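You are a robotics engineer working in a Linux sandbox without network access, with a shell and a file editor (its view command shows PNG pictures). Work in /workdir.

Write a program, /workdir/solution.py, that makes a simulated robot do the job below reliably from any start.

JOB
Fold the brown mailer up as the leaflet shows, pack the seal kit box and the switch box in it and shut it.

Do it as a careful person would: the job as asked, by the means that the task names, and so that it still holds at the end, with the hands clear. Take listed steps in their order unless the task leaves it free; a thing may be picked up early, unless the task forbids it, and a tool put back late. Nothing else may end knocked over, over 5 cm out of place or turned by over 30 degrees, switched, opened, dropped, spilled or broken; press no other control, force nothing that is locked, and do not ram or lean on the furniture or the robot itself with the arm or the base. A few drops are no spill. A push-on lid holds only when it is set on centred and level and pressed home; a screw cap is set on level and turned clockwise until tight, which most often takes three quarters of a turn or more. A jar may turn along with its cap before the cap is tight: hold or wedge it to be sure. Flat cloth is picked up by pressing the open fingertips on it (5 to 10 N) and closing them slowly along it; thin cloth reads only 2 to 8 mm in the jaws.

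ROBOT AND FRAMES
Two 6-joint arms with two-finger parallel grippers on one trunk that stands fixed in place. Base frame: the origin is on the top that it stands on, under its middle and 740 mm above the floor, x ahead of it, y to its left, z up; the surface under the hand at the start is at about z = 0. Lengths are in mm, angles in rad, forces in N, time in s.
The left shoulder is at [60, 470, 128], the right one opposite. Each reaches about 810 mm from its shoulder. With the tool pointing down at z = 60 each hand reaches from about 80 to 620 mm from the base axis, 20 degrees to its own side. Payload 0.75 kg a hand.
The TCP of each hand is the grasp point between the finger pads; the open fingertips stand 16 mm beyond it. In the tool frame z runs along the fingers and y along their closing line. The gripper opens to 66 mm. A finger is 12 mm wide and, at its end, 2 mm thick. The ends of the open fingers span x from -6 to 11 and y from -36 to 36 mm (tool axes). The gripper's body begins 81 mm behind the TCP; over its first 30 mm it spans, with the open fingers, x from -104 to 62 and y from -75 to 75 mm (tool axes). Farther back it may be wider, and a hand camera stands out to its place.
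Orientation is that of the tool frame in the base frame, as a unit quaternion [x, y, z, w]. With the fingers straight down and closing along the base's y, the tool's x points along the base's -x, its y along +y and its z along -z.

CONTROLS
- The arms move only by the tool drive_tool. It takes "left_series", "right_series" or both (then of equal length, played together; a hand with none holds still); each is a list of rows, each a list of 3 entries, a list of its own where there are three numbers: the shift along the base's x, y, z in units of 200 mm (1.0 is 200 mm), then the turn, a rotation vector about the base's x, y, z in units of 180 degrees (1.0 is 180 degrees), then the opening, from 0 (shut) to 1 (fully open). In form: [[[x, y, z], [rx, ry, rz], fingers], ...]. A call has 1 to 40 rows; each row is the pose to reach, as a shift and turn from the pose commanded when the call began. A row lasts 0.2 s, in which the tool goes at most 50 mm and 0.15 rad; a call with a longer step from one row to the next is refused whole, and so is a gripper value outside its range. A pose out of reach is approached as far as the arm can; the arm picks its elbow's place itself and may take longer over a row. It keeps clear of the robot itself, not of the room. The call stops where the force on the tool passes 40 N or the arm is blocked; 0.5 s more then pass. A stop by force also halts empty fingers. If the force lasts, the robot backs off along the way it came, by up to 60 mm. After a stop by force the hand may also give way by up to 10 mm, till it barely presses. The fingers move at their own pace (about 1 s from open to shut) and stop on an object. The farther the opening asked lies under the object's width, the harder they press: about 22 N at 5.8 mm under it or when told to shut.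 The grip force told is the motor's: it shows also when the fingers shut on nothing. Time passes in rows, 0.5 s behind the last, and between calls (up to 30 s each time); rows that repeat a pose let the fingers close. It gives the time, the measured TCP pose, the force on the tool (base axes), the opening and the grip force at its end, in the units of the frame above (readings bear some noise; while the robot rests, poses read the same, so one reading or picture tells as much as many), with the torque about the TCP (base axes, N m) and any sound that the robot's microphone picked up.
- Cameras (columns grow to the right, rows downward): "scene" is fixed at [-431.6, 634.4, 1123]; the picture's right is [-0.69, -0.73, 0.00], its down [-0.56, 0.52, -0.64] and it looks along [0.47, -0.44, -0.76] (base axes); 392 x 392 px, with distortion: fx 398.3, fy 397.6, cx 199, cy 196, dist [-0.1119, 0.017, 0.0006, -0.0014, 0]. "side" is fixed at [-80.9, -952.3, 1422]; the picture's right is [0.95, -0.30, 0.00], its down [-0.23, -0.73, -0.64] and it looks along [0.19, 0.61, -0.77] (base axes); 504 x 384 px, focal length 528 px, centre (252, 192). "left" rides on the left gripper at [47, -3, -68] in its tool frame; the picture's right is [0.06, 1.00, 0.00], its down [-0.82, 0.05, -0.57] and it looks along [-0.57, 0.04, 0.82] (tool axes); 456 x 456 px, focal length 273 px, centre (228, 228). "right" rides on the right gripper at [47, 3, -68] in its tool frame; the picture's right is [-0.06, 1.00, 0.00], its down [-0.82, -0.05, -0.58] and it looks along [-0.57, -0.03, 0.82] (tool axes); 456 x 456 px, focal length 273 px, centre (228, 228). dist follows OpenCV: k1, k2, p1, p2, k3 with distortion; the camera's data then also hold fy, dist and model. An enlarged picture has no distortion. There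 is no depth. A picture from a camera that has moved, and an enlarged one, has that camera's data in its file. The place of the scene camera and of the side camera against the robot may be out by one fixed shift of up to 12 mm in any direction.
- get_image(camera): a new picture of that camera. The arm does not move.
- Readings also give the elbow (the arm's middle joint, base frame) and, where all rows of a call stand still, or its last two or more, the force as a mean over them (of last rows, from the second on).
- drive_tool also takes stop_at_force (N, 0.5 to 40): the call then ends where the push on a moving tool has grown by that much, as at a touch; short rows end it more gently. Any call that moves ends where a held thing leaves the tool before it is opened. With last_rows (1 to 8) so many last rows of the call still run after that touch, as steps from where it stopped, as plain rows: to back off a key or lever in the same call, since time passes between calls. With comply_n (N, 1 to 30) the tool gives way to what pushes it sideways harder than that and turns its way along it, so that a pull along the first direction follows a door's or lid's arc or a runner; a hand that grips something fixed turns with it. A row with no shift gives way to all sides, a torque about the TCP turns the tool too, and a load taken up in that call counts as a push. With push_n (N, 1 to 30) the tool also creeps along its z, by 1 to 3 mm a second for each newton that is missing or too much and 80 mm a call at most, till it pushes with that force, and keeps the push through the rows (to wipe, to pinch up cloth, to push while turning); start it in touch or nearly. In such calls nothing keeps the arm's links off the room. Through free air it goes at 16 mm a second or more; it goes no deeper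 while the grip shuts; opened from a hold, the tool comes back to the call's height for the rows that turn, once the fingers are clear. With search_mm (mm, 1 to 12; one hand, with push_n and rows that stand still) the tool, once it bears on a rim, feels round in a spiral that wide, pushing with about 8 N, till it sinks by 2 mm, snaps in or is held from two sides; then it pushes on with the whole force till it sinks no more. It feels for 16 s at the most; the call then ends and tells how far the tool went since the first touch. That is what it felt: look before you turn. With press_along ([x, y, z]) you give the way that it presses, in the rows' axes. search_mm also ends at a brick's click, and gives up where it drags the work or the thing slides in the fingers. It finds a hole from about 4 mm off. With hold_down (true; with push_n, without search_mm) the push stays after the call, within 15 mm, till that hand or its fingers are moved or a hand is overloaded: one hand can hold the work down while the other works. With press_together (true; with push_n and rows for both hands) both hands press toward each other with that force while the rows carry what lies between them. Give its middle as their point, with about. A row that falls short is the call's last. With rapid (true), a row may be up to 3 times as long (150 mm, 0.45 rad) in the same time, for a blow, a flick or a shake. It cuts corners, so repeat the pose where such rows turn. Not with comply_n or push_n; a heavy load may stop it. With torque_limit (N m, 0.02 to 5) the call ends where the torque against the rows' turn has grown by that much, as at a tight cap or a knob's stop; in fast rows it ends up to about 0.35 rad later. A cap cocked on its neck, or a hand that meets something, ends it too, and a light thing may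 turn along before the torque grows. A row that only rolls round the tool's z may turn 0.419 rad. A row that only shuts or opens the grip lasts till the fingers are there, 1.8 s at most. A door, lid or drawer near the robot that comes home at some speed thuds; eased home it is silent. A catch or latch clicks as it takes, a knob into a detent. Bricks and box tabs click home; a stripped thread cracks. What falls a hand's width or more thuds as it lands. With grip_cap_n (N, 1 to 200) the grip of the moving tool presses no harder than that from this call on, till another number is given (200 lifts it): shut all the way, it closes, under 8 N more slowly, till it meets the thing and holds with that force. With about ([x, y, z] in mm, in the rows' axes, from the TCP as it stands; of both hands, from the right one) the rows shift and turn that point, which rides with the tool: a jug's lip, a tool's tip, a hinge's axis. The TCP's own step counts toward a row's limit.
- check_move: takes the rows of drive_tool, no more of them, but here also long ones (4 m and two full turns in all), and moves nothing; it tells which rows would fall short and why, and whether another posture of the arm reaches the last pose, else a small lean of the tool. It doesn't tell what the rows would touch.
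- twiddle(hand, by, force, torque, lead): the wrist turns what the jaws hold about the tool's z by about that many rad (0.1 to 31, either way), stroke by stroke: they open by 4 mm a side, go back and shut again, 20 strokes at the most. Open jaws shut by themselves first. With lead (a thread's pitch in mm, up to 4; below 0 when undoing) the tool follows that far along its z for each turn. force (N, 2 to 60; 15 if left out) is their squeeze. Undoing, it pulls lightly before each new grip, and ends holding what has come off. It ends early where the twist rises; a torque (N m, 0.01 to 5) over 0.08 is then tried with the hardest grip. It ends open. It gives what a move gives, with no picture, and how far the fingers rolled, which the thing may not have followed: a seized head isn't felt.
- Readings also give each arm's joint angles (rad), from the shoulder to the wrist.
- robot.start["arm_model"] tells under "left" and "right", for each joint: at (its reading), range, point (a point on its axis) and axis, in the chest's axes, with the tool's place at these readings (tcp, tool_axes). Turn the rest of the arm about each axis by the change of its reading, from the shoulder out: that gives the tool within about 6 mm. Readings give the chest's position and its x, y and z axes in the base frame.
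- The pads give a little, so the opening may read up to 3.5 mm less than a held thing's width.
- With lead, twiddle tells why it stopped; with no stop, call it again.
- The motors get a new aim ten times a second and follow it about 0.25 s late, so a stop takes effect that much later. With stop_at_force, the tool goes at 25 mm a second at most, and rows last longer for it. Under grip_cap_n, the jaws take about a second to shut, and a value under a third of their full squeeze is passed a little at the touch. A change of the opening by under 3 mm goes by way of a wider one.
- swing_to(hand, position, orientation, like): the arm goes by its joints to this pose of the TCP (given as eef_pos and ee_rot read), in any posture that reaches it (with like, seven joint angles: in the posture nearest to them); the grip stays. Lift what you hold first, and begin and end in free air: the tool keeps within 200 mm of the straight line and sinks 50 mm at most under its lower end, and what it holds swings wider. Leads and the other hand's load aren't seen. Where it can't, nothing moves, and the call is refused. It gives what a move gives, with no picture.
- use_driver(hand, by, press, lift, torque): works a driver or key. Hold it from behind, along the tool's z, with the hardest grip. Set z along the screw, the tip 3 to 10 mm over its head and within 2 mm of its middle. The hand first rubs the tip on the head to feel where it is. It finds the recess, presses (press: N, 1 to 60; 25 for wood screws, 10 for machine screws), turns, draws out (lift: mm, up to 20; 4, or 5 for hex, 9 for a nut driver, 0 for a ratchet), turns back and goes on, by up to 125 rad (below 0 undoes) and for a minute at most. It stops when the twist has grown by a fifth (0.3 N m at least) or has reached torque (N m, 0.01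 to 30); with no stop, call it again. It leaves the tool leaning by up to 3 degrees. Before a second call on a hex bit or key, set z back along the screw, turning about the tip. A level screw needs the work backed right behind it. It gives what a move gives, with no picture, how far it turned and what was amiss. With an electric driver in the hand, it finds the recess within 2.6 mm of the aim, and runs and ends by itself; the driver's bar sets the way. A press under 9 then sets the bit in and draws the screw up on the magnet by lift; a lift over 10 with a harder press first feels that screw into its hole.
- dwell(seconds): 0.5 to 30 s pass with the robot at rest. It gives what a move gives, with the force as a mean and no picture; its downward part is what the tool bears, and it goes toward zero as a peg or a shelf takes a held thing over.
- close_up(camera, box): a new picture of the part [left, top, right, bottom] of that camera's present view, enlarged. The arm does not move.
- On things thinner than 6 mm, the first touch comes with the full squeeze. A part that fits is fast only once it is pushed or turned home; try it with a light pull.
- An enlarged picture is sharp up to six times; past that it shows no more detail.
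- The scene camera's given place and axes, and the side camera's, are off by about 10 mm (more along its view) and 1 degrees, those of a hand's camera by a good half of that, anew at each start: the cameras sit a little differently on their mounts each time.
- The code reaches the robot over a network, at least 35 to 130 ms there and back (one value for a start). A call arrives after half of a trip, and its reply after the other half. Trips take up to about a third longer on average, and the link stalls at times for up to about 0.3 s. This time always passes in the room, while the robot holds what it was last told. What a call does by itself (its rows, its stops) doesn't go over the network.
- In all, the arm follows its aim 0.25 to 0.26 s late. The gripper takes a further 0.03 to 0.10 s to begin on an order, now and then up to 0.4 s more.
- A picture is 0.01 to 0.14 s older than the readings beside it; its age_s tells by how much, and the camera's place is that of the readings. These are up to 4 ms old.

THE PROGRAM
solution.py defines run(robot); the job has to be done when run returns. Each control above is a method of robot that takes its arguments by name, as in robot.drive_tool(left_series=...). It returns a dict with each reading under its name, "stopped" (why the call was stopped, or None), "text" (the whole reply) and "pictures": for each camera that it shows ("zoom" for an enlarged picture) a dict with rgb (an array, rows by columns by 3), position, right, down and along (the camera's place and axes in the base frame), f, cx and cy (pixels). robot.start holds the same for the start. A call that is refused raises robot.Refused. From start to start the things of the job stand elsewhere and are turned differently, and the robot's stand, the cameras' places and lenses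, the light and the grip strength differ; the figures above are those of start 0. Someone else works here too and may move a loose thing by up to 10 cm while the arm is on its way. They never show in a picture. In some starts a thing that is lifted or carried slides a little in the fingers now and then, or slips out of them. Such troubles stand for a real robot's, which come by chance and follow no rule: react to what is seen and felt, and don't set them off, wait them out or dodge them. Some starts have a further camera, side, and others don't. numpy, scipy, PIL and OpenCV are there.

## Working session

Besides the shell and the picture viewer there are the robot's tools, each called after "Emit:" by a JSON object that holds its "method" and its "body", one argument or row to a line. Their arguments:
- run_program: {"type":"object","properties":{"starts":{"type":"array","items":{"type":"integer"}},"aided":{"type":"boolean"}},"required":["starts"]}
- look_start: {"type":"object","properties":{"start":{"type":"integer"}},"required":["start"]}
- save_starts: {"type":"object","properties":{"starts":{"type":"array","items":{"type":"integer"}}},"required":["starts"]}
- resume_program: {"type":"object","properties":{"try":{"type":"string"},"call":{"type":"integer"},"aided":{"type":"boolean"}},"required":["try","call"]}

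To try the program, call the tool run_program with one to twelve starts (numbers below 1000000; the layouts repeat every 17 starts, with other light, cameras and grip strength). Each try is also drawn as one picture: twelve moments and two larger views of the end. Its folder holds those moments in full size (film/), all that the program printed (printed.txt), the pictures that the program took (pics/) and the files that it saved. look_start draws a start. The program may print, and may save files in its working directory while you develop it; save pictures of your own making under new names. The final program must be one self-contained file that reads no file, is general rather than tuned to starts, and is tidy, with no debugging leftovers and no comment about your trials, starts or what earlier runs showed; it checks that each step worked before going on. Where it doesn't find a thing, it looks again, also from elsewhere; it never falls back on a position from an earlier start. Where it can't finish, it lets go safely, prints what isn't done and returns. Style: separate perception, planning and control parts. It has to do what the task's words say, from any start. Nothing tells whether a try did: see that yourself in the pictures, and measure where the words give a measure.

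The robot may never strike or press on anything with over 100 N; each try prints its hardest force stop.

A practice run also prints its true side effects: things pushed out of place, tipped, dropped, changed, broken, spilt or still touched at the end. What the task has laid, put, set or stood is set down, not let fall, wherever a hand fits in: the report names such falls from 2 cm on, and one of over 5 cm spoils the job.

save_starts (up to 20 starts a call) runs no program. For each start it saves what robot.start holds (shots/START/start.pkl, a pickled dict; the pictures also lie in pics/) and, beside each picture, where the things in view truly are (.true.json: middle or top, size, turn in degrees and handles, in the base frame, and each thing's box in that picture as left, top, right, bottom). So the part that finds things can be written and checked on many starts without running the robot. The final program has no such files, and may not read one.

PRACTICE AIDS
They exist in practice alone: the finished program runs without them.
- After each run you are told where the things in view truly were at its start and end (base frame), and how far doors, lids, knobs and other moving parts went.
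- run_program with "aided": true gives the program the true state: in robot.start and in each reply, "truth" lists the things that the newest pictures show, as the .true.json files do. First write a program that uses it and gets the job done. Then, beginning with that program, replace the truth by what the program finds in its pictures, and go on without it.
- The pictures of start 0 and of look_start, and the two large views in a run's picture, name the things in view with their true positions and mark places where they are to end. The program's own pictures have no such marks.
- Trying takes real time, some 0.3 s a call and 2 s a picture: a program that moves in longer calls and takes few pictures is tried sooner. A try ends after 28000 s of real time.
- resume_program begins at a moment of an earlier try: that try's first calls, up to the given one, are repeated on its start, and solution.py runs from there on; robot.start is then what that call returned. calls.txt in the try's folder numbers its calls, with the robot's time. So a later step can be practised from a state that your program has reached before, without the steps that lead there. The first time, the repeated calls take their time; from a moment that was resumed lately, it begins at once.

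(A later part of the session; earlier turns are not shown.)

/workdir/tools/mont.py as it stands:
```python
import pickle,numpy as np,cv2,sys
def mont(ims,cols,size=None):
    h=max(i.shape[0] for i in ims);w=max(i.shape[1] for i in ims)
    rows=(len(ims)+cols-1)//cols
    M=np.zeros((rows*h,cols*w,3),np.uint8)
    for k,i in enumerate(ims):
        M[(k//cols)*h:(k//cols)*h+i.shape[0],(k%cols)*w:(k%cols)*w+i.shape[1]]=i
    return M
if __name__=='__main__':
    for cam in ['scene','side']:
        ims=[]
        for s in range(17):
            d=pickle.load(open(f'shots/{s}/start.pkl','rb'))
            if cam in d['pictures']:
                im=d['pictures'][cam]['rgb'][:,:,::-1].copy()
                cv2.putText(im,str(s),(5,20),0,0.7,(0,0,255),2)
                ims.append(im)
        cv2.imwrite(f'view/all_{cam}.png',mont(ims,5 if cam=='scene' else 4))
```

```bash
cd /workdir && cat src/80_job.py dev2/harness.py dev2/x4.py
```

```text
# =============================================================== the job

WORK_PLACE = (288.0, 0.0, 0.0)
TRIES = 4


class Job:
    def __init__(self, robot):
        self.rig = Rig(robot)
        self.planner = self.rig.planner
        self.eyes = Eyes(self.rig)
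        self.mailer = None
        self.guesses = []

    def expect(self, angles, place=None):
        """What the next look may show, the latest guess first."""
        guess = (self.guesses or [self.mailer])[0].bent(angles)
        self.guesses.insert(0, guess.placed(*place) if place else guess)

    def look(self, doubtful=()):
        self.mailer = self.eyes.mailer(self.guesses + [self.mailer], doubtful)
        self.guesses = []

    def ensure(self, what, done, action, creases):
        """Do a step and look at the outcome, till it is done."""
        for _ in range(TRIES):
            if done():
                return
            try:
                action()
            except Mishap as mishap:
                print(f'{what}: {mishap}')
                self.withdraw()
            self.look(creases)
        if not done():
            raise Unfinished(what)

    def withdraw(self):
        """Let go of whatever the hands touch, and draw them back."""
        for hand, arm in self.rig.arms.items():
            self.rig.press(hand, 0)
            if self.rig.here(hand).P[2] < 260:
                for move in (lambda: self.let_go(hand, min(FULL_GAP, self.rig.gap(hand) + 16)),
                             lambda: self.lift_off(hand, 60)):
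                    try:
                        move()
                    except Mishap as mishap:
                        print(f'drawing back: {mishap}')

    def get_ready(self):
        for attempt in range(TRIES):
            try:
                self.mailer, views = self.eyes.calibrate(attempt)
                for name in BOX_SIZES:
                    self.find_box(name, spot_box(name, views, Table.CELLS, 0.0))
                return
            except Mishap as mishap:
                print(f'getting ready: {mishap}')
        raise Unfinished('finding the mailer and the boxes')

    def find_box(self, name, guess):
        """Look closely where a box is thought to be; if it is not there, look over the whole table."""
        for attempt in range(TRIES):
            box = guess and self.eyes.box(guess, self.mailer)
            if box:
                self.planner.table.note(box)
                return box
            guess = spot_box(name, self.eyes.survey(-0.25 * attempt), Table.CELLS, 0.0)
        raise Mishap(f'the {name} is not to be seen')

    def move_box(self, box, goal_of):
        """Pick a box up and set it down; goal_of(hand, turn) gives the place for that grip."""
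        rig, table = self.rig, self.planner.table

        def path(hand, turn):
            goal = goal_of(hand, turn)
            return [box_way(at, turn, height, FULL_GAP, self.mailer) for at, height in
                    ((box, 5), (box, 100), (goal, 100), (goal, 5))]

        plan = self.choose(product(SIGN, (0, 180)), path, ('things',))
        hand, turn = plan.option
        rig.open(hand)
        rig.travel(hand, box_way(box, turn, 100, FULL_GAP), plan.flipped, self.mailer)
        seen = fit_box(box, self.eyes.hand_view(hand))
        if seen is None or np.hypot(seen.x - box.x, seen.y - box.y) > 12:
            raise Mishap(f'the {box.name} has moved')
        box, goal = seen._replace(yaw=box.yaw + wrapped(seen.yaw - box.yaw, 180)), goal_of(hand, turn)
        rig.follow(hand, [box_way(box, turn, height, FULL_GAP) for height in (40, 14, 5)])
        rig.grip(hand, 0, 15)
        width = BOX_SIZES[box.name][1]
        rig.follow(hand, [box_way(at, turn, 100, 0) for at in (box, goal)], step=25)
        if abs(rig.gap(hand) - width) > 6:
            raise Mishap(f'the {box.name} is not in the fingers')
        rig.follow(hand, [box_way(goal, turn, height, 0) for height in (25, 10, 5)])
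        rig.grip(hand, width + 12)
        table.note(goal)
        rig.follow(hand, [box_way(goal, turn, 110, width + 12)], step=30)

    def clear_away(self, name):
        """Move a box out of the room that the mailer needs."""
        table = self.planner.table
        standing = self.mailer.bent({'back': 60}).placed(*WORK_PLACE)
        low = np.vstack([points[points[:, 2] < 60, :2] for points in map(face_points, (self.mailer.bent({'back': 20}), standing))])
        zone = cv2.convexHull(low.astype(np.float32))

        def clear_by(box):
            return min(-cv2.pointPolygonTest(zone, (x, y), True) for x, y, _ in box_corners(box))

        for _ in range(TRIES):
            box = table.boxes[name]
            if clear_by(box) > 45:
                return
            s = 1 if box.y > 0 else -1
            spots = [box._replace(x=x, y=s * y, yaw=box.yaw + wrapped(-box.yaw, 180))
                     for x in range(250, 540, 20) for y in range(260, 560, 20)]
            table.forget(name)
            spots = [spot for spot in spots if clear_by(spot) > 70 and table.carries(box_corners(spot))
                     and table.room(surface_points(box_corners(spot), 20)) > 45
                     and 290 < np.linalg.norm(shoulder('left')[:2] - (spot.x, s * spot.y)) < 480]
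            table.note(box)
            if not spots:
                break
            goal = min(spots, key=lambda spot: np.hypot(spot.x - box.x, spot.y - box.y))
            try:
                self.move_box(box, lambda hand, turn: goal)
            except Mishap as mishap:
                print(f'clearing the table: {mishap}')
                self.withdraw()
            self.find_box(name, table.boxes[name])
        raise Unfinished(f'making room for the mailer')

    def choose(self, options, path_of, touched=(), beside_other=False):
        plan = self.planner.choose(options, path_of, touched, beside_other)
        if plan.margin < -15:
            raise Mishap('no hand has room for this')
        return plan

    def take_hold(self, plan, w, opening, touched=()):
        """Bring the open fingers over a panel along their own length, and pinch it."""
        rig, hand = self.rig, plan.hand
        w = w._replace(gap=opening)
        rig.travel(hand, backed(w, 70), plan.flipped, self.mailer, touched)
        rig.follow(hand, [backed(w, 60), backed(w, 45), backed(w, 30), w], step=15)
        rig.grip(hand, 0)
        if not 1.0 < rig.gap(hand) < 6.0:
            raise Mishap('the card is not between the fingers')

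    def let_go(self, hand, opening=20.0):
        self.rig.grip(hand, opening)
        self.rig.follow(hand, [backed(self.rig.here(hand), 70)])

    def lift_ear(self, ear):
        """Bend a flat ear up between the fingertips of one hand, so that a finger fits under it."""
        rig, s = self.rig, PANELS[ear].outward[1]

        def path(hand, facing):
            return [span_way(self.mailer, ear, facing, *key) for key in ((0, 4, 90), (-3, 0, 3), (22, 0, 4), (43, 0, 4))]

        plan = self.choose(product(SIGN, (1, -1)), path, (ear,))
        hand, facing = plan.option
        rig.travel(hand, span_way(self.mailer, ear, facing, -6, 6, 70), plan.flipped, self.mailer)
        rig.follow(hand, [span_way(self.mailer, ear, facing, -6, 6, 30)])
        outer = rig.feel(hand, span_way(self.mailer, ear, facing, -6, 6, SPAN * sin(6)), fingertip(SPAN, -s * facing))
        inner = rig.feel(hand, span_way(self.mailer, ear, facing, 2, 2, CARD), fingertip(SPAN, s * facing))
        level = np.degrees((outer - inner - CARD + 0.6) / SPAN)

        def at(tilt, outward, height, gap=SPAN):
            return span_way(self.mailer, ear, facing, level + tilt, outward, inner + height, gap)

        for tilt, nudge, hover in ((28, -3, 3.8), (45, -7, 6.0)):
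            rig.follow(hand, [at(-0.7, nudge + 11, z) for z in (14, 8, hover)])
            rig.follow(hand, [at(-0.7, nudge, hover)], step=2)
            rig.press(hand, 20)
            rig.follow(hand, [at(0, nudge, 3)])
            rig.follow(hand, [at(0, nudge, 3, SPAN - 7)], grip_cap_n=5)
            rig.follow(hand, [at(a, nudge, 3 + 1.5 * sin(a), SPAN - 7 - 0.2 * a) for (a,) in tween([[0], [tilt]], 3)[1:]])
            rig.press(hand, 0)
            rig.follow(hand, [at(tilt, nudge, 8, FULL_GAP)])
            rig.follow(hand, [at(tilt, nudge + 2, 30, FULL_GAP)])
        rig.follow(hand, [at(0, 2, 80, FULL_GAP)])
        self.expect({ear: 22})

    def raise_wall(self, end):
        """Raise the front or back wall by one of its ears, and bend it on till it stands by itself."""
        rig = self.rig
        lifting, bending = [(0, 48), (20, 40), (55, 18)], [(68, 11), (90, 0), (148, -16)]

        def goal(hand):
            """The work place, less the slide and turn that the bending gives the base."""
            return self.mailer.placed(WORK_PLACE[0] + 8 * END[end], 0, 4 * SIGN[hand] * END[end])

        def path(hand, slant, facing, step=20):
            grasp, creases = ear_grasp(hand, end, 34, 38, slant, facing), (end, f'{hand} {end} ear')
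            first = fold_ways(self.mailer, grasp, creases, lifting, step)
            return [backed(first[0], 70)] + first + fold_ways(goal(hand), grasp, creases, bending, step)

        ears = [f'{side} {end} ear' for side in SIGN]
        side = self.choose(product(SIGN, (32, 40, 50), (1, -1)), path, ears + ['left wing', 'right wing']).hand
        ear = f'{side} {end} ear'
        self.ensure(f'lifting the {ear}', lambda: self.mailer[ear] > 13, lambda: self.lift_ear(ear), [ear])
        plan = self.choose(product([side], (32, 36, 40, 45, 50), (1, -1)), path, ears + ['left wing', 'right wing'])
        grasp, creases = ear_grasp(side, end, 34, 38, *plan.option[1:]), (end, ear)
        ways = fold_ways(self.mailer, grasp, creases, lifting)
        self.take_hold(plan, ways[0], FULL_GAP)
        self.expect({end: 25, ear: 20})
        rig.follow(side, ways)
        placed = goal(side)
        onward = fold_ways(placed, grasp, creases, bending)
        self.expect({end: 85, ear: 0}, WORK_PLACE)
        if np.linalg.norm(onward[0].P - ways[-1].P) > 15:
            rig.follow(side, [shifted(ways[-1], 15 * UP), shifted(onward[0], 15 * UP)], step=12, turn=4)
        rig.follow(side, onward)
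        rig.wait(25)
        rig.follow(side, fold_ways(placed, grasp, creases, [bending[-1], (90, 0)]))
        self.let_go(side)

    def fold_ear(self, side, end):
        ear = f'{side} {end} ear'
        creases, start = (end, ear), (self.mailer[end], self.mailer[ear])
        keys = [start] + (V['bk'] if end == 'back' else V['fk'])

        def path(hand, grasp):
            ways = fold_ways(self.mailer, grasp, creases, keys, 10)
            return [backed(ways[0], 70)] + ways

        slants = (28, 40, 44, 48, 52) if end == 'back' else (60, 68, 75)
        grasps = [ear_grasp(side, end, height, out, slant, facing) for (height, out), slant, facing
                  in product(((44, 38), (34, 43), (50, 30)), slants, (1, -1))]
        plan = self.choose(product([side], grasps), path, (ear, f'{side} wing'))
        grasp = plan.option[1]
        ways = fold_ways(self.mailer, grasp, creases, keys)
        self.hold_down(OTHER[side], 0, -200 * SIGN[side])
        self.take_hold(plan, ways[0], 30)
        self.expect({ear: 78})
        self.rig.follow(side, ways)
        self.rig.wait(18)
        self.rig.follow(side, fold_ways(self.mailer, grasp, creases, [keys[-1], (min(start[0], 89), 82)]))
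        self.let_go(side)
        self.lift_off(OTHER[side])

    def hold_down(self, hand, u, v):
        """Closed fingertips press the mailer onto the table."""
        def path(hand, turn):
            R = self.mailer.axes @ aim(UP, (cos(turn), sin(turn), 0))
            return [way(self.mailer.at(u, v, w), R, 0, self.mailer) for w in (130, 15, 6, 2)]

        plan = self.choose([(hand, 0 if abs(v) < 100 else 90 * SIGN[hand])], path)
        ways = path(*plan.option)
        self.rig.grip(hand, 0)
        self.rig.travel(hand, ways[0], plan.flipped, self.mailer)
        self.rig.follow(hand, ways)
        self.rig.press(hand, 18)
        self.rig.follow(hand, ways[-1:])

    def lift_off(self, hand, height=130.0):
        self.rig.press(hand, 0)
        self.rig.follow(hand, [shifted(self.rig.here(hand), height * UP)], step=30)

    def hold_front(self, hand):
        """Pinch the front wall from above, on the hand's own side; gives the waypoint."""
        s = SIGN[hand]

        def path(hand, slant, facing):
            w = pinch_way(self.mailer, Grasp('front', (-WALL_U - 46, 35 * s), 180 - s * slant, facing))
            return [backed(w, 70), w]

        plan = self.choose(product([hand], (15, 25, 35), (1, -1)), path, ['front'])
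        w = path(*plan.option)[1]
        self.take_hold(plan, w, 24)
        return w

    def lift_flap(self, side):
        """One hand tips the mailer back, so that the other gets under a flat side flap and bends it up."""
        rig, holder, outward = self.rig, OTHER[side], self.mailer.axes[:, 1] * SIGN[side]

        def path(hand, facing):
            return [roll_way(self.mailer, side, facing, 0, -34, *key) for key in tween(FLAP_UP, 5)]

        plan = self.choose(product([side], (1, -1)), path, [f'{side} inner'])
        ways, edge = path(*plan.option), flap_edge(self.mailer, side, -34)
        under = way((*edge[:2], 4.5), ways[0].R, 0)
        rig.grip(side, 0)
        rig.travel(side, shifted(under, 30 * outward + 50 * UP), plan.flipped, self.mailer)
        rig.follow(side, [shifted(under, 22 * outward + 8 * UP), shifted(under, 14 * outward)])
        hold = self.hold_front(holder)
        rig.follow(holder, [turned_about(hold, self.mailer.at(WALL_U, 0, 0), self.mailer.axes[:, 1], 10)], step=5)
        rig.follow(side, [shifted(under, -5 * outward), shifted(under, 14 * UP - 6 * outward)], step=6)
        rig.follow(holder, [hold], step=5)
        rig.press(holder, 12)
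        rig.follow(holder, [hold])
        self.expect({f'{side} outer': 17})
        rig.follow(side, ways[2:], step=10)
        rig.wait(5)
        rig.follow(side, [shifted(ways[-1], 70 * outward)])
        rig.press(holder, 0)
        self.let_go(holder)

    def hold_upright(self, hand):
        """Pinch a folded back ear, draw the back wall upright by it and bear down on it."""
        ear = f'{hand} back ear'
        keys = [(self.mailer['back'], self.mailer[ear]), (91, 88)]

        def path(hand, grasp):
            ways = fold_ways(self.mailer, grasp, ('back', ear), keys)
            return [backed(ways[0], 70)] + ways

        grasps = [ear_grasp(hand, 'back', 44, 34, slant, facing) for slant, facing in product((48, 55, 62), (1, -1))]
        plan = self.choose(product([hand], grasps), path, (ear, f'{hand} front ear'))
        ways = path(*plan.option)[1:]
        self.take_hold(plan, ways[0], 24)
        self.rig.follow(hand, ways)
        self.rig.press(hand, 14)
        self.rig.follow(hand, ways[-1:])

    def roll_wall(self, side):
        """Raise a side wall over the ears and roll its inner half down till the tabs click."""
        rig, inner, holder = self.rig, f'{side} inner', OTHER[side]
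        upright = V['hold'] == 'B' and side == 'left'
        mailer = self.mailer.bent({'back': 91}) if upright else self.mailer

        def path(hand, facing, lean, u, keys=ROLL_UP + ROLL_OVER[1:] + ROLL_DOWN[1:], step=70):
            return [roll_way(mailer, side, facing, lean, u, *key) for key in tween(keys, step)]

        touched = [f'{side} {part}' for part in ('inner', 'top', 'outer', 'back ear', 'front ear')]
        plan = self.choose(product([side], (1, -1), (-4, -8), (-26, -18)), path, touched)
        if upright:
            self.hold_upright(holder)
        else:
            self.hold_down(holder, *((0, -200 * SIGN[side]) if side == 'left' else (-24, -50 * SIGN[side])))
        ways = path(*plan.option, ROLL_UP, 5)
        edge = flap_edge(self.mailer, side, plan.option[3])
        under = way((*edge[:2], max(edge[2] - 14, 5)), ways[0].R, 0)
        outward = self.mailer.axes[:, 1] * SIGN[side]
        rig.grip(side, 0)
        rig.travel(side, shifted(under, 30 * outward + 50 * UP), plan.flipped, mailer)
        rig.follow(side, [shifted(under, 18 * outward + 3 * UP), shifted(under, 6 * outward), shifted(under, -7 * outward)], step=8)
        self.expect({f'{side} outer': 45, inner: 25})
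        rig.follow(side, ways, step=8)
        self.eyes.snap(self.mailer, 150, (0, 100 * SIGN[side], 50))
        for k in range(len(ROLL_OVER) - 1):
            rig.follow(side, path(*plan.option, ROLL_OVER[k:k + 2], 5))
        self.eyes.snap(self.mailer, 150, (0, 100 * SIGN[side], 50))
        if side == 'right':
            self.lift_off(holder, 150)
            rig.follow(holder, [shifted(rig.here(holder), (0, -80 * SIGN[side], 0))], step=30)
        self.expect({f'{side} outer': 90, f'{side} top': 90, inner: 90, 'back': 88, 'front': 88,
                     f'{side} back ear': 90, f'{side} front ear': 90})
        for k in range(len(ROLL_DOWN) - 1):
            rig.follow(side, path(*plan.option, ROLL_DOWN[k:k + 2], 5))
        self.eyes.snap(self.mailer, 150, (0, 100 * SIGN[side], 50))
        for force in (6, 14, 200):
            rig.grip(side, 0, force)
        self.eyes.snap(self.mailer, 150, (0, 100 * SIGN[side], 50))
        self.let_go(side, 26)
        rig.press(holder, 0)
        if upright:
            self.let_go(holder)
        elif side == 'left':
            self.lift_off(holder)

    def steps(self):
        """Each step: its name, the test that it is done, the action, and the creases that it bends."""
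        for end in END:
            yield (f'raising the {end} wall', lambda: self.mailer[end] > 68, lambda: self.raise_wall(end),
                   [end] + [f'{side} {end} ear' for side in SIGN])
        for end, side in product(END, SIGN):
            ear = f'{side} {end} ear'
            yield f'folding the {ear} in', lambda: self.mailer[ear] > 62, lambda: self.fold_ear(side, end), [ear]
        for side in SIGN:
            creases = [f'{side} {part}' for part in ('outer', 'top', 'inner')]
            yield (f'lifting the {side} flap', lambda: flap_edge(self.mailer, side, 0)[2] > 17, lambda: self.lift_flap(side), creases[:1])
            yield (f'rolling the {side} wall', lambda: roll_of(self.mailer, side) > 170, lambda: self.roll_wall(side), creases)

# ---- practice harness
import pickle,os,time
np.set_printoptions(precision=1,suppress=True,linewidth=200)
TRUTH_NAME={'back':'back wall','front':'front wall','lid':'lid','tuck':'tuck flap'}
for _n in SIGN: TRUTH_NAME.update({_n+' wing':_n+' lid wing',_n+' back ear':_n+' back ear',_n+' front ear':_n+' front ear',_n+' outer':_n+' outer wall',_n+' top':_n+' wall top',_n+' inner':_n+' inner wall'})
SHORT={n:''.join(w[0] for w in n.split()) if ' ' in n else n[:2] for n in CREASES}
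def log(*a):
    with open('log.txt','a') as f: f.write(' '.join(map(str,a))+'\n')
def things(r):
    t=r.get('truth') or []
    if isinstance(t,dict): t=t['things']
    return {x['name'].replace('brown mailer ',''):x for x in t}
def brief(m,ref=None): return 'M(%.0f,%.0f,%.0f) '%(m.x,m.y,m.yaw)+' '.join('%s=%.0f'%(SHORT[n],m[n]) for n in CREASES if (abs(m[n])>2 if ref is None else abs(m[n]-ref[n])>1.5))
class Proxy:
    """counts calls, keeps the newest truth"""
    def __init__(s,robot): s.robot=robot; s.n=0; s.start=robot.start; s.Refused=robot.Refused; s.T={}; s.note(robot.start); s.dry=bool(robot.start.get('dry')); s.shown=None
    def note(s,r):
        T=things(r); s.T.update(T); s.fresh=set(T)
    def __getattr__(s,k):
        f=getattr(s.robot,k)
        def call(**kw):
            s.n+=1
            r=f(**kw); s.note(r); return r
        return call
    def truth(s):
        T=s.T; t=T['brown mailer']; A={n:T[k]['now'] for n,k in TRUTH_NAME.items() if k in T}; yaw=t['yaw']+90
        m=Mailer(*t['centre'][:2],yaw,A); a=[];b=[]
        for n,(u,v) in CENTRE.items():
            k=TRUTH_NAME.get(n,'brown mailer')
            if k in s.fresh and t['tilt']<1.5: a.append(Mailer(0,0,0,A).point(n,u,v)[:2]); b.append(T[k]['centre'][:2])
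        if len(a)>5:
            a=np.array(a); b=np.array(b,float); a0=a-a.mean(0); b0=b-b.mean(0); th=np.arctan2((a0[:,0]*b0[:,1]-a0[:,1]*b0[:,0]).sum(),(a0*b0).sum())
            c=b.mean(0)-rot_z(th)[:2,:2]@a.mean(0)
            if abs(wrapped(np.degrees(th)-yaw))<1: m=m.placed(*c,np.degrees(th))
        return m
CENTRE={'base':(0,0),'back':(95.5,0),'lid':(189.6,0),'tuck':(279.7,0),'front':(-95,0)}
for _n,_s in SIGN.items(): CENTRE.update({_n+' outer':(0,132.4*_s),_n+' top':(0,169.9*_s),_n+' inner':(0,206.5*_s),_n+' wing':(189.6,112.5*_s),_n+' back ear':(94.2,122.6*_s),_n+' front ear':(-94.2,122.6*_s)})
def spy():
    call=Rig.call
    def logged(s,control,hands=(),**kw):
        why=''
        try: call(s,control,hands,**kw)
        except Mishap as e: why=' MISHAP %s'%e; raise
        finally:
            r=s.reading; R=s.robot; txt=''
            for h in hands:
                a=s.arms[h]; P,Q=a.pose(s.joints(h)); P0,Q0=a.pose(a.q)
                txt+=' %s e%.0f/%.0f F%s g%.1f/%.0f'%(h[0],np.linalg.norm(P-P0),np.degrees(np.linalg.norm(rotvec(Q.T@Q0))),str(np.round(r[h+'_wrist_force']).astype(int)).replace('  ',' '),r[h+'_finger_gap'],r[h+'_grip_force'])
            if 'brown mailer' in R.T and not R.dry:
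                m=R.truth(); t=R.T['brown mailer']; txt+=' '+brief(m,R.shown)+(' tilt%d z%d'%(t['tilt'],t['centre'][2]) if t['tilt']>1.5 or t['centre'][2]>3 else ''); R.shown=m
            ex=[l for l in r['text'].split('\n') if l and not l.startswith(('left_','right_','chest','time','stops so')) and 'joints allow' not in l]
            log('%d %.0fs %s%s%s%s'%(R.n,r['time'],control[:2],txt,why,' NOTE %s'%str(ex)[:200] if ex else ''))
    Rig.call=logged
    choose=Planner.choose
    def chosen(s,options,path_of,touched=(),beside_other=False):
        t=time.process_time(); p=choose(s,options,path_of,touched,beside_other); W=s.margins(p.hand,path_of(*p.option),p.flipped,touched,s.other_arm(p.hand) if beside_other else None)
        log('  plan',str(p.option).replace('np.float64','')[:130],'flip' if p.flipped else '','%.0f'%p.margin,{k:int(v) for k,v in sorted(W.items(),key=lambda t:t[1]) if v<15},'%.1fs'%(time.process_time()-t)); return p
    Planner.choose=chosen
def which():
    return int(os.environ['DRY']) if 'DRY' in os.environ else int(os.getcwd().split('start')[-1])
def diff(m,t,tol=3.5): return 'd(%.1f,%.1f,%.1f) '%(m.x-t.x,m.y-t.y,wrapped(m.yaw-t.yaw))+' '.join('%s=%.0f/%.0f'%(SHORT[n],m[n],t[n]) for n in CREASES if abs(m[n]-t[n])>tol)
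print=log
_vinit=View.__init__
def _keep(s,picture,position,axes):
    _vinit(s,picture,position,axes); s.picture=picture
View.__init__=_keep
def pack_views(views): return [dict(png=cv2.imencode('.png',v.picture['rgb'])[1],f=v.f,c=v.centre,position=v.position,axes=v.axes) for v in views]
def state(m): return (m.x,m.y,m.yaw,m.angles)
def snap(s,m,half=170,at=(0,0,50)):
    if not s.rig.robot.dry:
        for c in s.fixed: s.fixed_view(c,m.at(*at)+cuboid((-half*.6,half*.6),(-half*.6,half*.6),(-40,40)))
Eyes.snap=snap
def spy_eyes(R):
    global fitted
    fit=fitted
    def fitted(guesses,views,doubtful):
        t=time.process_time(); m=fit(guesses,views,doubtful); T=R.truth() if R.T else m
        log('  look',brief(m),'|',diff(m,T),'share %.2f %.1fs'%(share_found(m,views),time.process_time()-t))
        pickle.dump(dict(views=pack_views(views),guesses=[state(g) for g in guesses],doubtful=list(doubtful),truth=state(T),fit=state(m)),open('look_%03d.pkl'%R.n,'wb')); return m
    cal=Eyes.calibrate
    def calibrate(s,attempt):
        t=time.process_time(); m,views=cal(s,attempt); T=R.truth() if R.T else m
        log('  calibrated',brief(m),'|',diff(m,T),list(s.fixed),'%.0fs'%(time.process_time()-t),[np.degrees(a.errors[:6]).round(1) for a in s.rig.arms.values()])
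        pickle.dump(dict(views=pack_views(views),blank=state(m),truth=state(T),T=R.T,errors={h:a.errors for h,a in s.rig.arms.items()}),open('calib.pkl','wb')); return m,views
    Eyes.calibrate=calibrate
    global fit_box
    fb=fit_box
    def fit_box(guess,view):
        b=fb(guess,view); t=R.T.get(guess.name)
        log('  box',guess.name,b and '(%.0f,%.0f,%.0f)'%b[1:4],t and b and 'd(%.1f,%.1f,%.1f)'%(b.x-t['centre'][0],b.y-t['centre'][1],wrapped(b.yaw-t['yaw'],180)) or t and t['centre'])
        pickle.dump(dict(views=pack_views([view]),guess=tuple(guess),truth=t),open('box_%03d.pkl'%R.n,'wb')); return b
    ens=Job.ensure
    def ensure(s,what,done,action,creases):
        def act(): log('#### %s at call %d'%(what,R.n)); keep(s,R); action()
        ens(s,what,done,act,creases)
    Job.ensure=ensure
def dry_eyes(R):
    Eyes.hand_view=lambda s,h:None; Eyes.fixed_view=lambda s,n,p=None:None
    global fitted,share_found,fit_box,spot_box
    fitted=lambda g,v,d:g[0]; share_found=lambda m,v:1; fit_box=lambda g,v:g
    def spot_box(name,views,cells,floor):
        t=R.T[name]; return TB[0].boxes.get(name) or Box(name,*t['centre'][:2],t['yaw'],0.)
    TB=[]
    def calibrate(s,attempt):
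        m=R.truth(); s.survey(0); t=Table.__new__(Table); t.top=(t.CELLS[...,0]>-45).astype(np.uint8); t.heights=np.zeros(t.top.shape); t.boxes={}; L=R.T.get('mailer leaflet')
        if L:
            d=(t.CELLS-L['centre'])@yawed(L['yaw']); t.heights=np.where((abs(d[...,0])<210)&(abs(d[...,1])<97),np.minimum(265,(d[...,1]+100)*2.6),0)
        t.update(); s.planner.table=t; TB.append(t)
        for h in SIGN:
            for q in s.calibration_postures(h,m,14): s.rig.travel_to(h,q,None)
            s.rig.rise(h,.1)
        return m,[]
    Eyes.calibrate=calibrate
def keep(J,R):
    if R.dry: return
    t=J.planner.table
    pickle.dump(dict(arms={h:dict(vars(a)) for h,a in J.rig.arms.items()},eyes={k:v for k,v in vars(J.eyes).items() if k in('whole','fixed','mounts')},mailer=state(J.mailer),table=(t.top,t.heights,{k:tuple(b) for k,b in t.boxes.items()}),reading={k:v for k,v in J.rig.reading.items() if k!='pictures'},T=R.T),open('state_%03d.pkl'%R.n,'wb'))
def resumed(robot,run,call):
    '''the job as it stood at that call of that try'''
    spy(); d=pickle.load(open('/workdir/runs/%s/state_%03d.pkl'%(run,call),'rb')); R=Proxy(robot); R.n=call; R.T={**d['T'],**R.T}
    R.start=d['reading']; J=Job.__new__(Job); J.rig=Rig(R); J.planner=J.rig.planner; J.guesses=[]; J.mailer=Mailer(*d['mailer'])
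    for h,a in J.rig.arms.items(): vars(a).update(d['arms'][h])
    J.eyes=Eyes.__new__(Eyes); vars(J.eyes).update(d['eyes'],rig=J.rig,planner=J.planner)
    t=J.planner.table=Table.__new__(Table); t.top,t.heights,b=d['table']; t.boxes={k:Box(*v) for k,v in b.items()}; t.update()
    spy_eyes(R); return J,R
def guarded(f):
    try: f(); log('DONE')
    except (Mishap,Unfinished) as e: log('FAILED',e)
    except Exception:
        import traceback; log('CRASH',traceback.format_exc())
def carry_on(J,first,until=None):
    on=False
    for step in J.steps():
        on=on or first in step[0]
        if on: J.ensure(*step)
        if on and until and until in step[0]: break
def staged(robot,until=None):
    spy(); R=Proxy(robot); J=Job(R)
    if R.dry: robot.job=J; dry_eyes(R)
    spy_eyes(R) if not R.dry else None
    try:
        J.get_ready()
        for name in BOX_SIZES: log('#### clear',name,'at call',R.n); J.clear_away(name)
        for step in J.steps():
            if R.dry: log('####',step[0],'at call',R.n)
            J.ensure(*step)
            if until and until in step[0]: break
        log('DONE')
    except (Mishap,Unfinished) as e: log('FAILED',e)
    except Exception:
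        import traceback; log('CRASH',traceback.format_exc())
def run(robot):
    global V,TRIES; TRIES=1
    V=dict(hold='A'); log(V)
    J,R=resumed(robot,'035_start4',352)
    def f():
        J.look(); carry_on(J,'lifting the left flap','rolling the left')
    guarded(f)
```

```bash
cd /workdir && cat src/10_geometry.py src/30_arm.py src/40_planner.py src/50_motion.py
```

```text
"""Fold a roll-end mailer, pack two boxes in it and shut it.

Parts, in order: geometry and models, planning, control, perception, the job.
Lengths are in mm. Angles are in degrees, except for joint angles (rad).
"""
from collections import namedtuple
from itertools import product

import cv2
import numpy as np
from scipy.ndimage import distance_transform_edt, map_coordinates
from scipy.optimize import least_squares
from scipy.spatial import ConvexHull, cKDTree
from scipy.spatial.transform import Rotation

# =============================================================== geometry

UP = np.array([0.0, 0.0, 1.0])
SIGN = {'left': 1.0, 'right': -1.0}
OTHER = {'left': 'right', 'right': 'left'}
END = {'back': 1.0, 'front': -1.0}


class Mishap(Exception):
    """A step did not go as planned; it may be tried again after a new look."""


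class Unfinished(Exception):
    """A step could not be done, even after several tries."""


def unit(v):
    v = np.asarray(v, float)
    return v / np.linalg.norm(v)


def sin(a):
    return np.sin(np.radians(a))


def cos(a):
    return np.cos(np.radians(a))


def wrapped(a, period=360.0):
    return (a + period / 2) % period - period / 2


def rotvec(R):
    return cv2.Rodrigues(R)[0].ravel()


def rotation(v):
    return cv2.Rodrigues(np.asarray(v, float))[0]


def rot_y(a):
    c, s = np.cos(a), np.sin(a)
    return np.array([[c, 0, s], [0, 1, 0], [-s, 0, c]])


def rot_z(a):
    c, s = np.cos(a), np.sin(a)
    return np.array([[c, -s, 0], [s, c, 0], [0, 0, 1]])


def yawed(degrees):
    return rot_z(np.radians(degrees))


def aim(body, x):
    """Tool axes with the gripper's body lying toward `body` and its x axis near `x`."""
    z = -unit(body)
    x = unit(np.asarray(x, float) - z * (z @ x))
    return np.column_stack([x, np.cross(z, x), z])


def tween(keys, step):
    """The key tuples with others put between them, no two more than `step` apart."""
    keys = np.array(keys, float)
    out = [keys[0]]
    for a, b in zip(keys, keys[1:]):
        n = max(1, int(np.ceil(np.abs(b - a).max() / step)))
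        out += [a + (b - a) * k / n for k in range(1, n + 1)]
    return out


def cuboid(x, y, z):
    return np.array(list(product(x, y, z)), float)


def surface_points(corners, spacing):
    """Points that cover the convex hull of the corners."""
    corners = np.array(corners, float)
    points = []
    for a, b, c in corners[ConvexHull(corners).simplices]:
        n = int(max(np.linalg.norm(e) for e in (b - a, c - a, c - b)) / spacing) + 1
        points += [a + (b - a) * i / n + (c - a) * j / n for i in range(n + 1) for j in range(n + 1 - i)]
    points = np.array(points)
    _, keep = np.unique(np.round(points / (0.7 * spacing)), axis=0, return_index=True)
    return np.vstack([points[keep], corners])


# =============================================================== the arms

JOINT_LOW = np.array([-3.054, -1.815, 0.035, -3.054, -1.8326, -3.054])
JOINT_HIGH = np.array([3.054, 1.2217, 3.1067, 3.054, 2.199, 3.054])
UPPER_ARM, FOREARM, WRIST_TO_TCP = np.array([59.55, 0.0, 300.0]), 300.0, 199.7
FULL_GAP = 66.0
TIP = np.array([2.5, 0.0, 16.0])
Way = namedtuple('Way', 'P R gap mailer')


def way(place, R, gap, mailer=None, point=TIP):
    """A waypoint that puts a point of the tool at a place, with the mailer as it should then be."""
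    return Way(np.asarray(place, float) - R @ point, R, float(gap), mailer)


def shifted(w, shift):
    return w._replace(P=w.P + shift)


def backed(w, distance):
    return shifted(w, -distance * w.R[:, 2])


def fingertip(gap, side):
    """The inner edge of the end of one finger, in the tool frame."""
    return TIP + (0.0, side * gap / 2, 0.0)


def shoulder(hand):
    return np.array([60.0, 470.0 * SIGN[hand], 128.0])


def linkage(hand, q):
    """TCP, tool axes, a point on each joint's axis, and those axes, for the drawn geometry."""
    s = -SIGN[hand]
    base = rot_z(s * q[0])
    upper = base @ rot_y(q[1])
    fore = upper @ rot_y(q[2])
    rolled = fore @ rot_z(s * q[3])
    pitched = rolled @ rot_y(q[4])
    tool = pitched @ rot_z(s * q[5])
    start = shoulder(hand)
    elbow = start + upper @ UPPER_ARM
    wrist = elbow + fore[:, 2] * FOREARM
    axes = np.array([s * UP, base[:, 1], base[:, 1], s * fore[:, 2], rolled[:, 1], s * pitched[:, 2]])
    return wrist + tool[:, 2] * WRIST_TO_TCP, tool, np.array([start, start, elbow, wrist, wrist, wrist]), axes


def reach_wrist(hand, wrist):
    """The first three joints that put the wrist at a place, or None."""
    offset = wrist - shoulder(hand)
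    radius, upper = np.hypot(*offset[:2]), np.linalg.norm(UPPER_ARM)
    c = (offset @ offset - upper ** 2 - FOREARM ** 2) / (2 * upper * FOREARM)
    if abs(c) > 1:
        return None
    bend, kink = np.arccos(c), np.arctan2(UPPER_ARM[0], UPPER_ARM[2])
    pitch = np.arctan2(radius, offset[2]) - np.arctan2(FOREARM * np.sin(bend), upper + FOREARM * c)
    return np.array([-SIGN[hand] * np.arctan2(offset[1], offset[0]), pitch - kink, bend + kink])


def solve_joints(hand, P, R, flipped):
    """Joint angles for a pose, with the wrist bent one way or the other; None if out of reach."""
    s = -SIGN[hand]
    q = reach_wrist(hand, P - R[:, 2] * WRIST_TO_TCP)
    if q is None:
        return None
    M = (rot_z(s * q[0]) @ rot_y(q[1] + q[2])).T @ R
    roll, pitch, spin = np.arctan2(M[1, 2], M[0, 2]), np.arccos(np.clip(M[2, 2], -1, 1)), np.arctan2(M[2, 1], -M[2, 0])
    if flipped:
        roll, pitch, spin = roll - np.copysign(np.pi, roll), -pitch, spin - np.copysign(np.pi, spin)
    return np.array([*q, s * roll, pitch, s * spin])


class Arm:
    """One arm as it truly is: the errors of its readings, and how its joints sag and stick.

    `errors` holds six joint offsets, the turn and shift of the hand camera on its mount,
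    and the turn and shift of the arm's foot.
    """
    GIVE = 1 / np.array([130.0, 490.0, 600.0, 42.0, 100.0, 20.0])
    SAG = np.radians([0, 0.21, 0.118, 0.4, 0.35, 0])
    STICK = np.radians([0.2, 0.6, 0.3, 0.2, 0.28, 0.28])
    STICK_PER_LOAD = np.radians([0, 0.082, 0.08, 0, 0, 0])

    def __init__(self, hand):
        self.hand = hand
        self.errors = np.zeros(18)
        self.foot = shoulder(hand) * (1, 1, 0)
        self.q = np.zeros(6)
        self.heading = np.zeros(6)
        self.bias = np.zeros(6)
        self.push = np.zeros(3)
        self.gap = FULL_GAP
        self.commanded = None

    def pose(self, q, errors=None):
        e = self.errors if errors is None else errors
        P, R = linkage(self.hand, q + e[:6])[:2]
        tilt = rotation(e[12:15])
        return self.foot + tilt @ (P - self.foot) + e[15:18], tilt @ R

    def joints(self, P, R, flipped):
        e = self.errors
        tilt = rotation(e[12:15])
        q = solve_joints(self.hand, tilt.T @ (P - e[15:18] - self.foot) + self.foot, tilt.T @ R, flipped)
        return None if q is None else q - e[:6]

    def weight_torques(self, q):
        _, R, points, axes = linkage(self.hand, q)
        start, elbow, wrist = points[[0, 2, 3]]
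        masses = [(0.79, start + (elbow - start) * 0.7, 1), (0.32, elbow + (wrist - elbow) * 0.35, 2),
                  (0.41, elbow + (wrist - elbow) * 0.84, 3), (0.115, wrist + R[:, 2] * 47, 4),
                  (0.42, wrist + R @ (-34, 0, 95), 5), (0.18, wrist + R[:, 2] * 145, 5)]
        torques = np.zeros(6)
        for mass, centre, last in masses:
            moments = np.cross((centre - points) / 1000, (0, 0, -9.81 * mass))
            torques[:last + 1] += (axes * moments).sum(1)[:last + 1]
        return torques

    def order_for(self, q):
        """The joint command that brings the joints to q next, and makes the tip push as asked."""
        P, R, points, axes = linkage(self.hand, q + self.errors[:6])
        bias = (axes * np.cross((P + R @ TIP - points) / 1000, self.push)).sum(1) * self.GIVE
        self.heading = np.clip(self.heading + (q + bias - self.q - self.bias) / np.radians(0.08), -1, 1)
        self.q, self.bias = q, bias
        weight = self.weight_torques(q)
        return q - self.SAG * weight + self.heading * (self.STICK + self.STICK_PER_LOAD * np.abs(weight)) + bias

    def rest_at(self, q):
        self.q, self.heading, self.bias, self.push = q, np.zeros(6), np.zeros(6), np.zeros(3)
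        self.commanded = linkage(self.hand, q)[:2]


# =============================================================== planning

def finger_corners(gap, side):
    return np.array([(2.5 + a * min(6 + 0.305 * d, 27), side * (gap / 2 + y), 16 - d)
                     for d in (0, 70, 90) for a in (-1, 1) for y in (0.087 * d, 2 + 0.4 * d)])


HAND_PARTS = [cuboid((-28, 28), (-75, 75), (-81, -111)), cuboid((35, 66), (-20, 20), (-60, -100)),
              cuboid((-110, -20), (-25, 25), (-81, -150)), cuboid((-35, 35), (-35, 35), (-111, -215))]
HAND_POINTS = np.vstack([surface_points(part, 14) for part in HAND_PARTS])
FINGER_POINTS = surface_points(finger_corners(0, 1), 9)
MAST_RADIUS, MAST_FOOT, LINK_RADIUS, SHOULDER_RADIUS = 25.0, 50.0, 38.0, 105.0
Plan = namedtuple('Plan', 'hand flipped margin option')


def outline_distances(outline, origin=400):
    picture = np.ones((2 * origin, 2 * origin), np.uint8)
    cv2.fillPoly(picture, [np.round(np.array(outline)[:, ::-1] + origin).astype(np.int32)], 0)
    return distance_transform_edt(picture).astype(np.float32)


PANEL_DISTANCES = {name: outline_distances(panel.outline) for name, panel in PANELS.items()}


def panel_distance(mailer, name, points):
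    R, t = mailer.frame(name)
    local = (points - t) @ R
    index = np.clip(np.round(local[:, :2]).astype(int) + 400, 0, 799)
    beside = PANEL_DISTANCES[name][index[:, 0], index[:, 1]]
    return np.hypot(beside, np.maximum(np.abs(local[:, 2] - CARD / 2) - CARD, 0))


def hand_points(P, R, gap):
    """Points on the gripper's body, and points on its fingers."""
    finger = FINGER_POINTS + (0, gap / 2, 0)
    return P + HAND_POINTS @ R.T, P + np.vstack([finger, finger * (1, -1, 1)]) @ R.T


def link_points(hand, q):
    start, elbow, wrist = linkage(hand, q)[2][[0, 2, 3]]
    return np.vstack([np.linspace(start, elbow, 8)[3:], np.linspace(elbow, wrist, 10)])


class Planner:
    """Rates hand paths by their room from joint limits, the robot, the mailer and other things."""

    def __init__(self, arms):
        self.arms = arms
        self.table = None

    def other_arm(self, hand):
        arm = self.arms[OTHER[hand]]
        return (cKDTree(np.vstack(hand_points(*arm.pose(arm.q), arm.gap))[::2]),
                cKDTree(link_points(arm.hand, arm.q)))

    def room(self, hand, q, gap, mailer, touched=(), other=None):
        """Distances (mm) from the arm to all that it must keep off; the fingers may touch some panels."""
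        body, fingers = hand_points(*self.arms[hand].pose(q), gap)
        whole, links = np.vstack([body, fingers]), link_points(hand, q)
        from_mast = np.hypot(whole[:, 0], whole[:, 1]) - np.where(whole[:, 2] < 100, MAST_FOOT, MAST_RADIUS)
        from_shoulder = np.hypot(whole[:, 0] - 60, np.abs(whole[:, 1]) - 470) + np.maximum(whole[:, 2] - 220, 0)
        room = {'table': body[:, 2].min() if 'base' in touched else whole[:, 2].min(),
                'mast': min(from_mast.min(), np.hypot(links[:, 0], links[:, 1]).min() - MAST_RADIUS - LINK_RADIUS) - 8,
                'shoulder': min(from_shoulder.min() - SHOULDER_RADIUS, (2.7 - q[2]) * 100)}
        if self.table is not None:
            room['things'] = min(self.table.room(body if 'things' in touched else whole),
                                 self.table.room(links) - LINK_RADIUS)
        if other is not None:
            sparse = whole[::3]
            room['other arm'] = min(other[0].query(sparse, distance_upper_bound=150)[0].min(),
                                    other[0].query(links, distance_upper_bound=150)[0].min() - LINK_RADIUS,
                                    other[1].query(sparse, distance_upper_bound=150)[0].min() - LINK_RADIUS, 100) - 10
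        for name in CREASES if mailer is not None else ():
            R, t = mailer.frame(name)
            if R[2, 2] > 0.998 and abs(mailer.point(name, *PANELS[name].outline[0])[2]) < 6:
                continue
            distance = panel_distance(mailer, name, body if name in touched else whole)
            room[name] = distance.min() - 0.5 * np.count_nonzero(distance == 0)
        return room

    def margins(self, hand, ways, flipped, touched=(), other=None):
        """The least room of each kind along a path, with the joints' room reckoned in mm too."""
        least, before = {}, None
        for w in ways:
            q = self.arms[hand].joints(w.P, w.R, flipped)
            if q is None or (before is not None and np.abs(q - before).max() > 2.5):
                return {'reach': -100.0}
            before = q
            room = self.room(hand, q, w.gap, w.mailer, ('base', *touched), other)
            room['joints'] = min((q - JOINT_LOW).min(), (JOINT_HIGH - q).min(), q[2] - 0.5) * 100 - 3
            room['wrist'] = (abs(q[4]) - 0.18) * 80
            for kind, value in room.items():
                least[kind] = min(least.get(kind, np.inf), value)
        return least

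    @staticmethod
    def soft_least(margins):
        values = np.minimum(list(margins.values()), 40.0)
        return -5.0 * np.log(np.exp(-values / 5.0).sum())

    def choose(self, options, path_of, touched=(), beside_other=False):
        """The best of the options. Each begins with a hand; path_of(*option) gives its waypoints."""
        best = None
        for option in options:
            hand, ways = option[0], path_of(*option)
            other = self.other_arm(hand) if beside_other else None
            for flipped in (False, True):
                margin = self.soft_least(self.margins(hand, ways, flipped, touched, other))
                if best is None or margin > best.margin:
                    best = Plan(hand, flipped, margin, option)
        return best

    def raised(self, hand, q, height, radius=None, bearing=None):
        """q with the wrist moved up to a height, and drawn in or round if asked."""
        offset = linkage(hand, q)[2][3] - shoulder(hand)
        up = max(offset[2], height - shoulder(hand)[2])
        out = min(np.hypot(*offset[:2]), 470.0, np.sqrt(max(575 ** 2 - up ** 2, 0))) if radius is None else radius
        angle = np.arctan2(offset[1], offset[0]) if bearing is None else -SIGN[hand] * bearing
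        wrist = shoulder(hand) + (out * np.cos(angle), out * np.sin(angle), up)
        first = reach_wrist(hand, wrist)
        return q if first is None else np.r_[first, q[3:]]

    def route(self, hand, goal, gap, mailer, touched=()):
        """Postures to swing through, the goal included, that keep the arm clear on its way there."""
        start, other = self.arms[hand].q, self.other_arm(hand)

        def clearance(q):
            return min(self.room(hand, q, gap, mailer, touched, other).values())

        wanted = min(25.0, clearance(start) - 3, clearance(goal) - 3)
        routes = [[goal]]
        for height in (340, 440, 520):
            a, b = self.raised(hand, start, height), self.raised(hand, goal, height)
            routes += [[a, goal], [b, goal], [a, b, goal]]
        for bearing in (0.4, -0.1):
            c, d = (self.raised(hand, q, 480, 330, bearing) for q in (start, goal))
            routes += [[c, d, goal], [self.raised(hand, start, 480), c, d, self.raised(hand, goal, 480), goal]]
        best = (-np.inf, None)
        for route in routes:
            least = np.inf
            for q in tween([start, *route], 0.1)[1:-1]:
                least = min(least, clearance(q))
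                if least <= best[0]:
                    break
            if least >= wanted:
                return route
            if least > best[0]:
                best = (least, route)
        if best[0] < min(0.0, wanted - 10):
            raise Mishap(f'no clear way for the {hand} arm')
        return best[1]


# =============================================================== control

class Rig:
    """Moves the arms along waypoints given in the true base frame."""

    def __init__(self, robot):
        self.robot = robot
        self.reading = robot.start
        self.arms = {hand: Arm(hand) for hand in SIGN}
        self.planner = Planner(self.arms)
        self.heard = ''
        for hand, arm in self.arms.items():
            arm.rest_at(self.joints(hand))

    def joints(self, hand):
        return np.array(self.reading[f'{hand}_joint angles'])[[0, 1, 3, 4, 5, 6]]

    def gap(self, hand):
        return self.reading[f'{hand}_finger_gap']

    def here(self, hand):
        arm = self.arms[hand]
        return Way(*arm.pose(arm.q), arm.gap, None)

    def call(self, control, hands=(), **arguments):
        try:
            self.reading = getattr(self.robot, control)(**arguments)
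        except self.robot.Refused as refusal:
            self.give_up(hands, f'{control} was refused: {refusal}')
        self.heard += self.reading['text']
        if self.reading['stopped'] or 'out of reach' in self.reading['text']:
            self.give_up(hands, self.reading['stopped'] or 'a pose was out of reach')

    def give_up(self, hands, why):
        for hand in hands:
            self.arms[hand].rest_at(self.joints(hand))
        raise Mishap(why)

    def wait(self, seconds):
        for _ in range(-(-seconds // 30)):
            self.call('dwell', seconds=min(seconds, 30))

    def swing(self, hand, goal):
        """Joint-space move, in pieces short enough for the tool to keep near its straight line."""
        arm = self.arms[hand]
        path = np.array([linkage(hand, q)[0] for q in np.linspace(arm.q, goal, 9)])
        bulge = np.linalg.norm(path - np.linspace(path[0], path[-1], 9), axis=1).max()
        if bulge > 150 or path[:, 2].min() < min(path[0, 2], path[-1, 2]) - 35:
            self.swing(hand, (arm.q + goal) / 2)
            return self.swing(hand, goal)
        order = arm.order_for(goal)
        P, R = linkage(hand, order)[:2]
        self.call('swing_to', [hand], hand=hand, position=P.tolist(),
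                  orientation=Rotation.from_matrix(R).as_quat().tolist(), like=[*order[:2], 0.0, *order[2:]])
        arm.commanded = (P, R)

    def travel(self, hand, w, flipped, mailer, touched=()):
        """Through free air to a waypoint; the grip stays as it is."""
        goal = self.arms[hand].joints(w.P, w.R, flipped)
        if goal is None:
            raise Mishap('a pose is out of reach')
        self.travel_to(hand, goal, mailer, touched)

    def travel_to(self, hand, goal, mailer, touched=()):
        if np.abs(goal - self.arms[hand].q).max() > 0.01:
            for q in self.planner.route(hand, goal, self.arms[hand].gap, mailer, touched):
                self.swing(hand, q)

    def follow(self, hand, ways, step=20.0, turn=7.0, hold=0, **options):
        """Along straight lines through the waypoints, by at most `step` mm and `turn` degrees a row."""
        arm = self.arms[hand]
        flipped = arm.q[4] + arm.errors[4] < 0
        last, q, targets = self.here(hand), arm.q, []
        for w in ways:
            goal = arm.joints(w.P, w.R, flipped)
            if goal is None:
                raise Mishap('a pose is out of reach')
            shift, spin = w.P - last.P, rotvec(w.R @ last.R.T)
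            n = int(max(np.linalg.norm(shift) / step, np.degrees(np.linalg.norm(spin)) / turn,
                        np.abs(goal - q).max() / 0.2) - 1e-3) + 1
            targets += [(arm.joints(last.P + shift * k / n, rotation(spin * k / n) @ last.R, flipped), w.gap)
                        for k in range(1, n + 1)]
            last, q = w, goal
        rows, (P0, R0) = [], arm.commanded
        for q, gap in targets + targets[-1:] * hold:
            P, R = linkage(hand, arm.order_for(q))[:2]
            spin = rotvec(R @ R0.T)
            n = int(max(np.linalg.norm(P - P0) / 48, np.linalg.norm(spin) / 0.145)) + 1
            rows += [(P0 + (P - P0) * k / n, rotation(spin * k / n) @ R0, gap) for k in range(1, n + 1)]
            P0, R0 = P, R
        for first in range(0, len(rows), 20):
            part, (P0, R0) = rows[first:first + 20], arm.commanded
            series = [[((P - P0) / 200).tolist(), (rotvec(R @ R0.T) / np.pi).tolist(), gap / FULL_GAP]
                      for P, R, gap in part]
            arm.gap = part[-1][2]
            self.call('drive_tool', [hand], **{f'{hand}_series': series}, **options)
            arm.commanded = part[-1][:2]

    def grip(self, hand, gap, force=200):
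        self.follow(hand, [self.here(hand)._replace(gap=gap)], hold=3, grip_cap_n=force)

    def open(self, hand):
        if self.arms[hand].gap < FULL_GAP:
            self.grip(hand, FULL_GAP)

    def rise(self, hand, bearing):
        """Up out of everything's way, and round to a bearing from the shoulder (rad, inward)."""
        q = self.planner.raised(hand, self.arms[hand].q, 560)
        high = self.planner.raised(hand, q, 560, 260, bearing)
        for goal in (q, np.r_[high[:3], 0.0, np.pi - 0.1 - high[1] - high[2], 0.0]):
            if np.abs(goal - self.arms[hand].q).max() > 0.05:
                self.swing(hand, goal)

    def push(self, hand, force):
        """From the next move on, the fingertips push with this force (N) on what they touch."""
        self.arms[hand].push = force

    def press(self, hand, newtons):
        self.push(hand, -newtons * UP)

    def feel(self, hand, w, point):
        """Touch down at a waypoint; how much higher than planned a point of the tool came to rest."""
        self.follow(hand, [shifted(w, 6 * UP), shifted(w, 2 * UP)])
        self.press(hand, 10)
        self.follow(hand, [shifted(w, -UP)], hold=1)
        P, R = self.arms[hand].pose(self.joints(hand))
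        self.press(hand, 0)
        self.follow(hand, [shifted(w, 7 * UP)])
        return (P + R @ point - w.P - w.R @ point)[2]
```

```bash
cd /workdir && cat tools/show.py tools/lg.sh tools/mk2.sh; tools/lg.sh 38 'rolling' 260; python tools/show.py 38 4 0.8 zoom '-8:'; ls view | tail -5
```

```text
import sys,glob,cv2,os; sys.path.insert(0,'/workdir/tools')
from mont import mont
# usage: show.py run cols scale [pattern|indices]
run=sorted(glob.glob(f'/workdir/runs/{int(sys.argv[1]):03d}_*'))[0]
cols=int(sys.argv[2]); sc=float(sys.argv[3])
fs=sorted(f for f in glob.glob(run+'/pics/*.png') if not os.path.basename(f).startswith('000'))
if len(sys.argv)>4:
    a=sys.argv[4]
    if a[0].isalpha(): fs=[f for f in fs if any(x in os.path.basename(f) for x in a.split(','))]
    else: fs=eval('fs['+a+']')
if len(sys.argv)>5: fs=eval('fs['+sys.argv[5]+']')
ims=[]
for f in fs:
    im=cv2.resize(cv2.imread(f),None,fx=sc,fy=sc,interpolation=cv2.INTER_AREA)
    cv2.putText(im,os.path.basename(f)[:-4],(3,14),0,0.45,(0,0,255),1); ims.append(im)
print(len(ims)); cv2.imwrite('/workdir/view/a.png',mont(ims,cols))
#!/bin/bash
# tools/lg.sh RUN [from-pattern] : the log without swings and idle lines
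cat /workdir/runs/$1*/log.txt | sed -n "/${2:-.}/,\$p" | grep -vE '^[0-9]+ [0-9]+s (sw|dw) .*\) $' | sed -E 's/^([0-9]+) [0-9]+s dr /\1 /; s/ \(the readings.*//' | cut -c1-${3:-150}
#!/bin/bash
cd /workdir; cat src/*.py dev2/harness.py "$@" > solution.py
8
a.png
all_scene.png
all_side.pngcat: '/workdir/runs/38*/log.txt': No such file or directory
```

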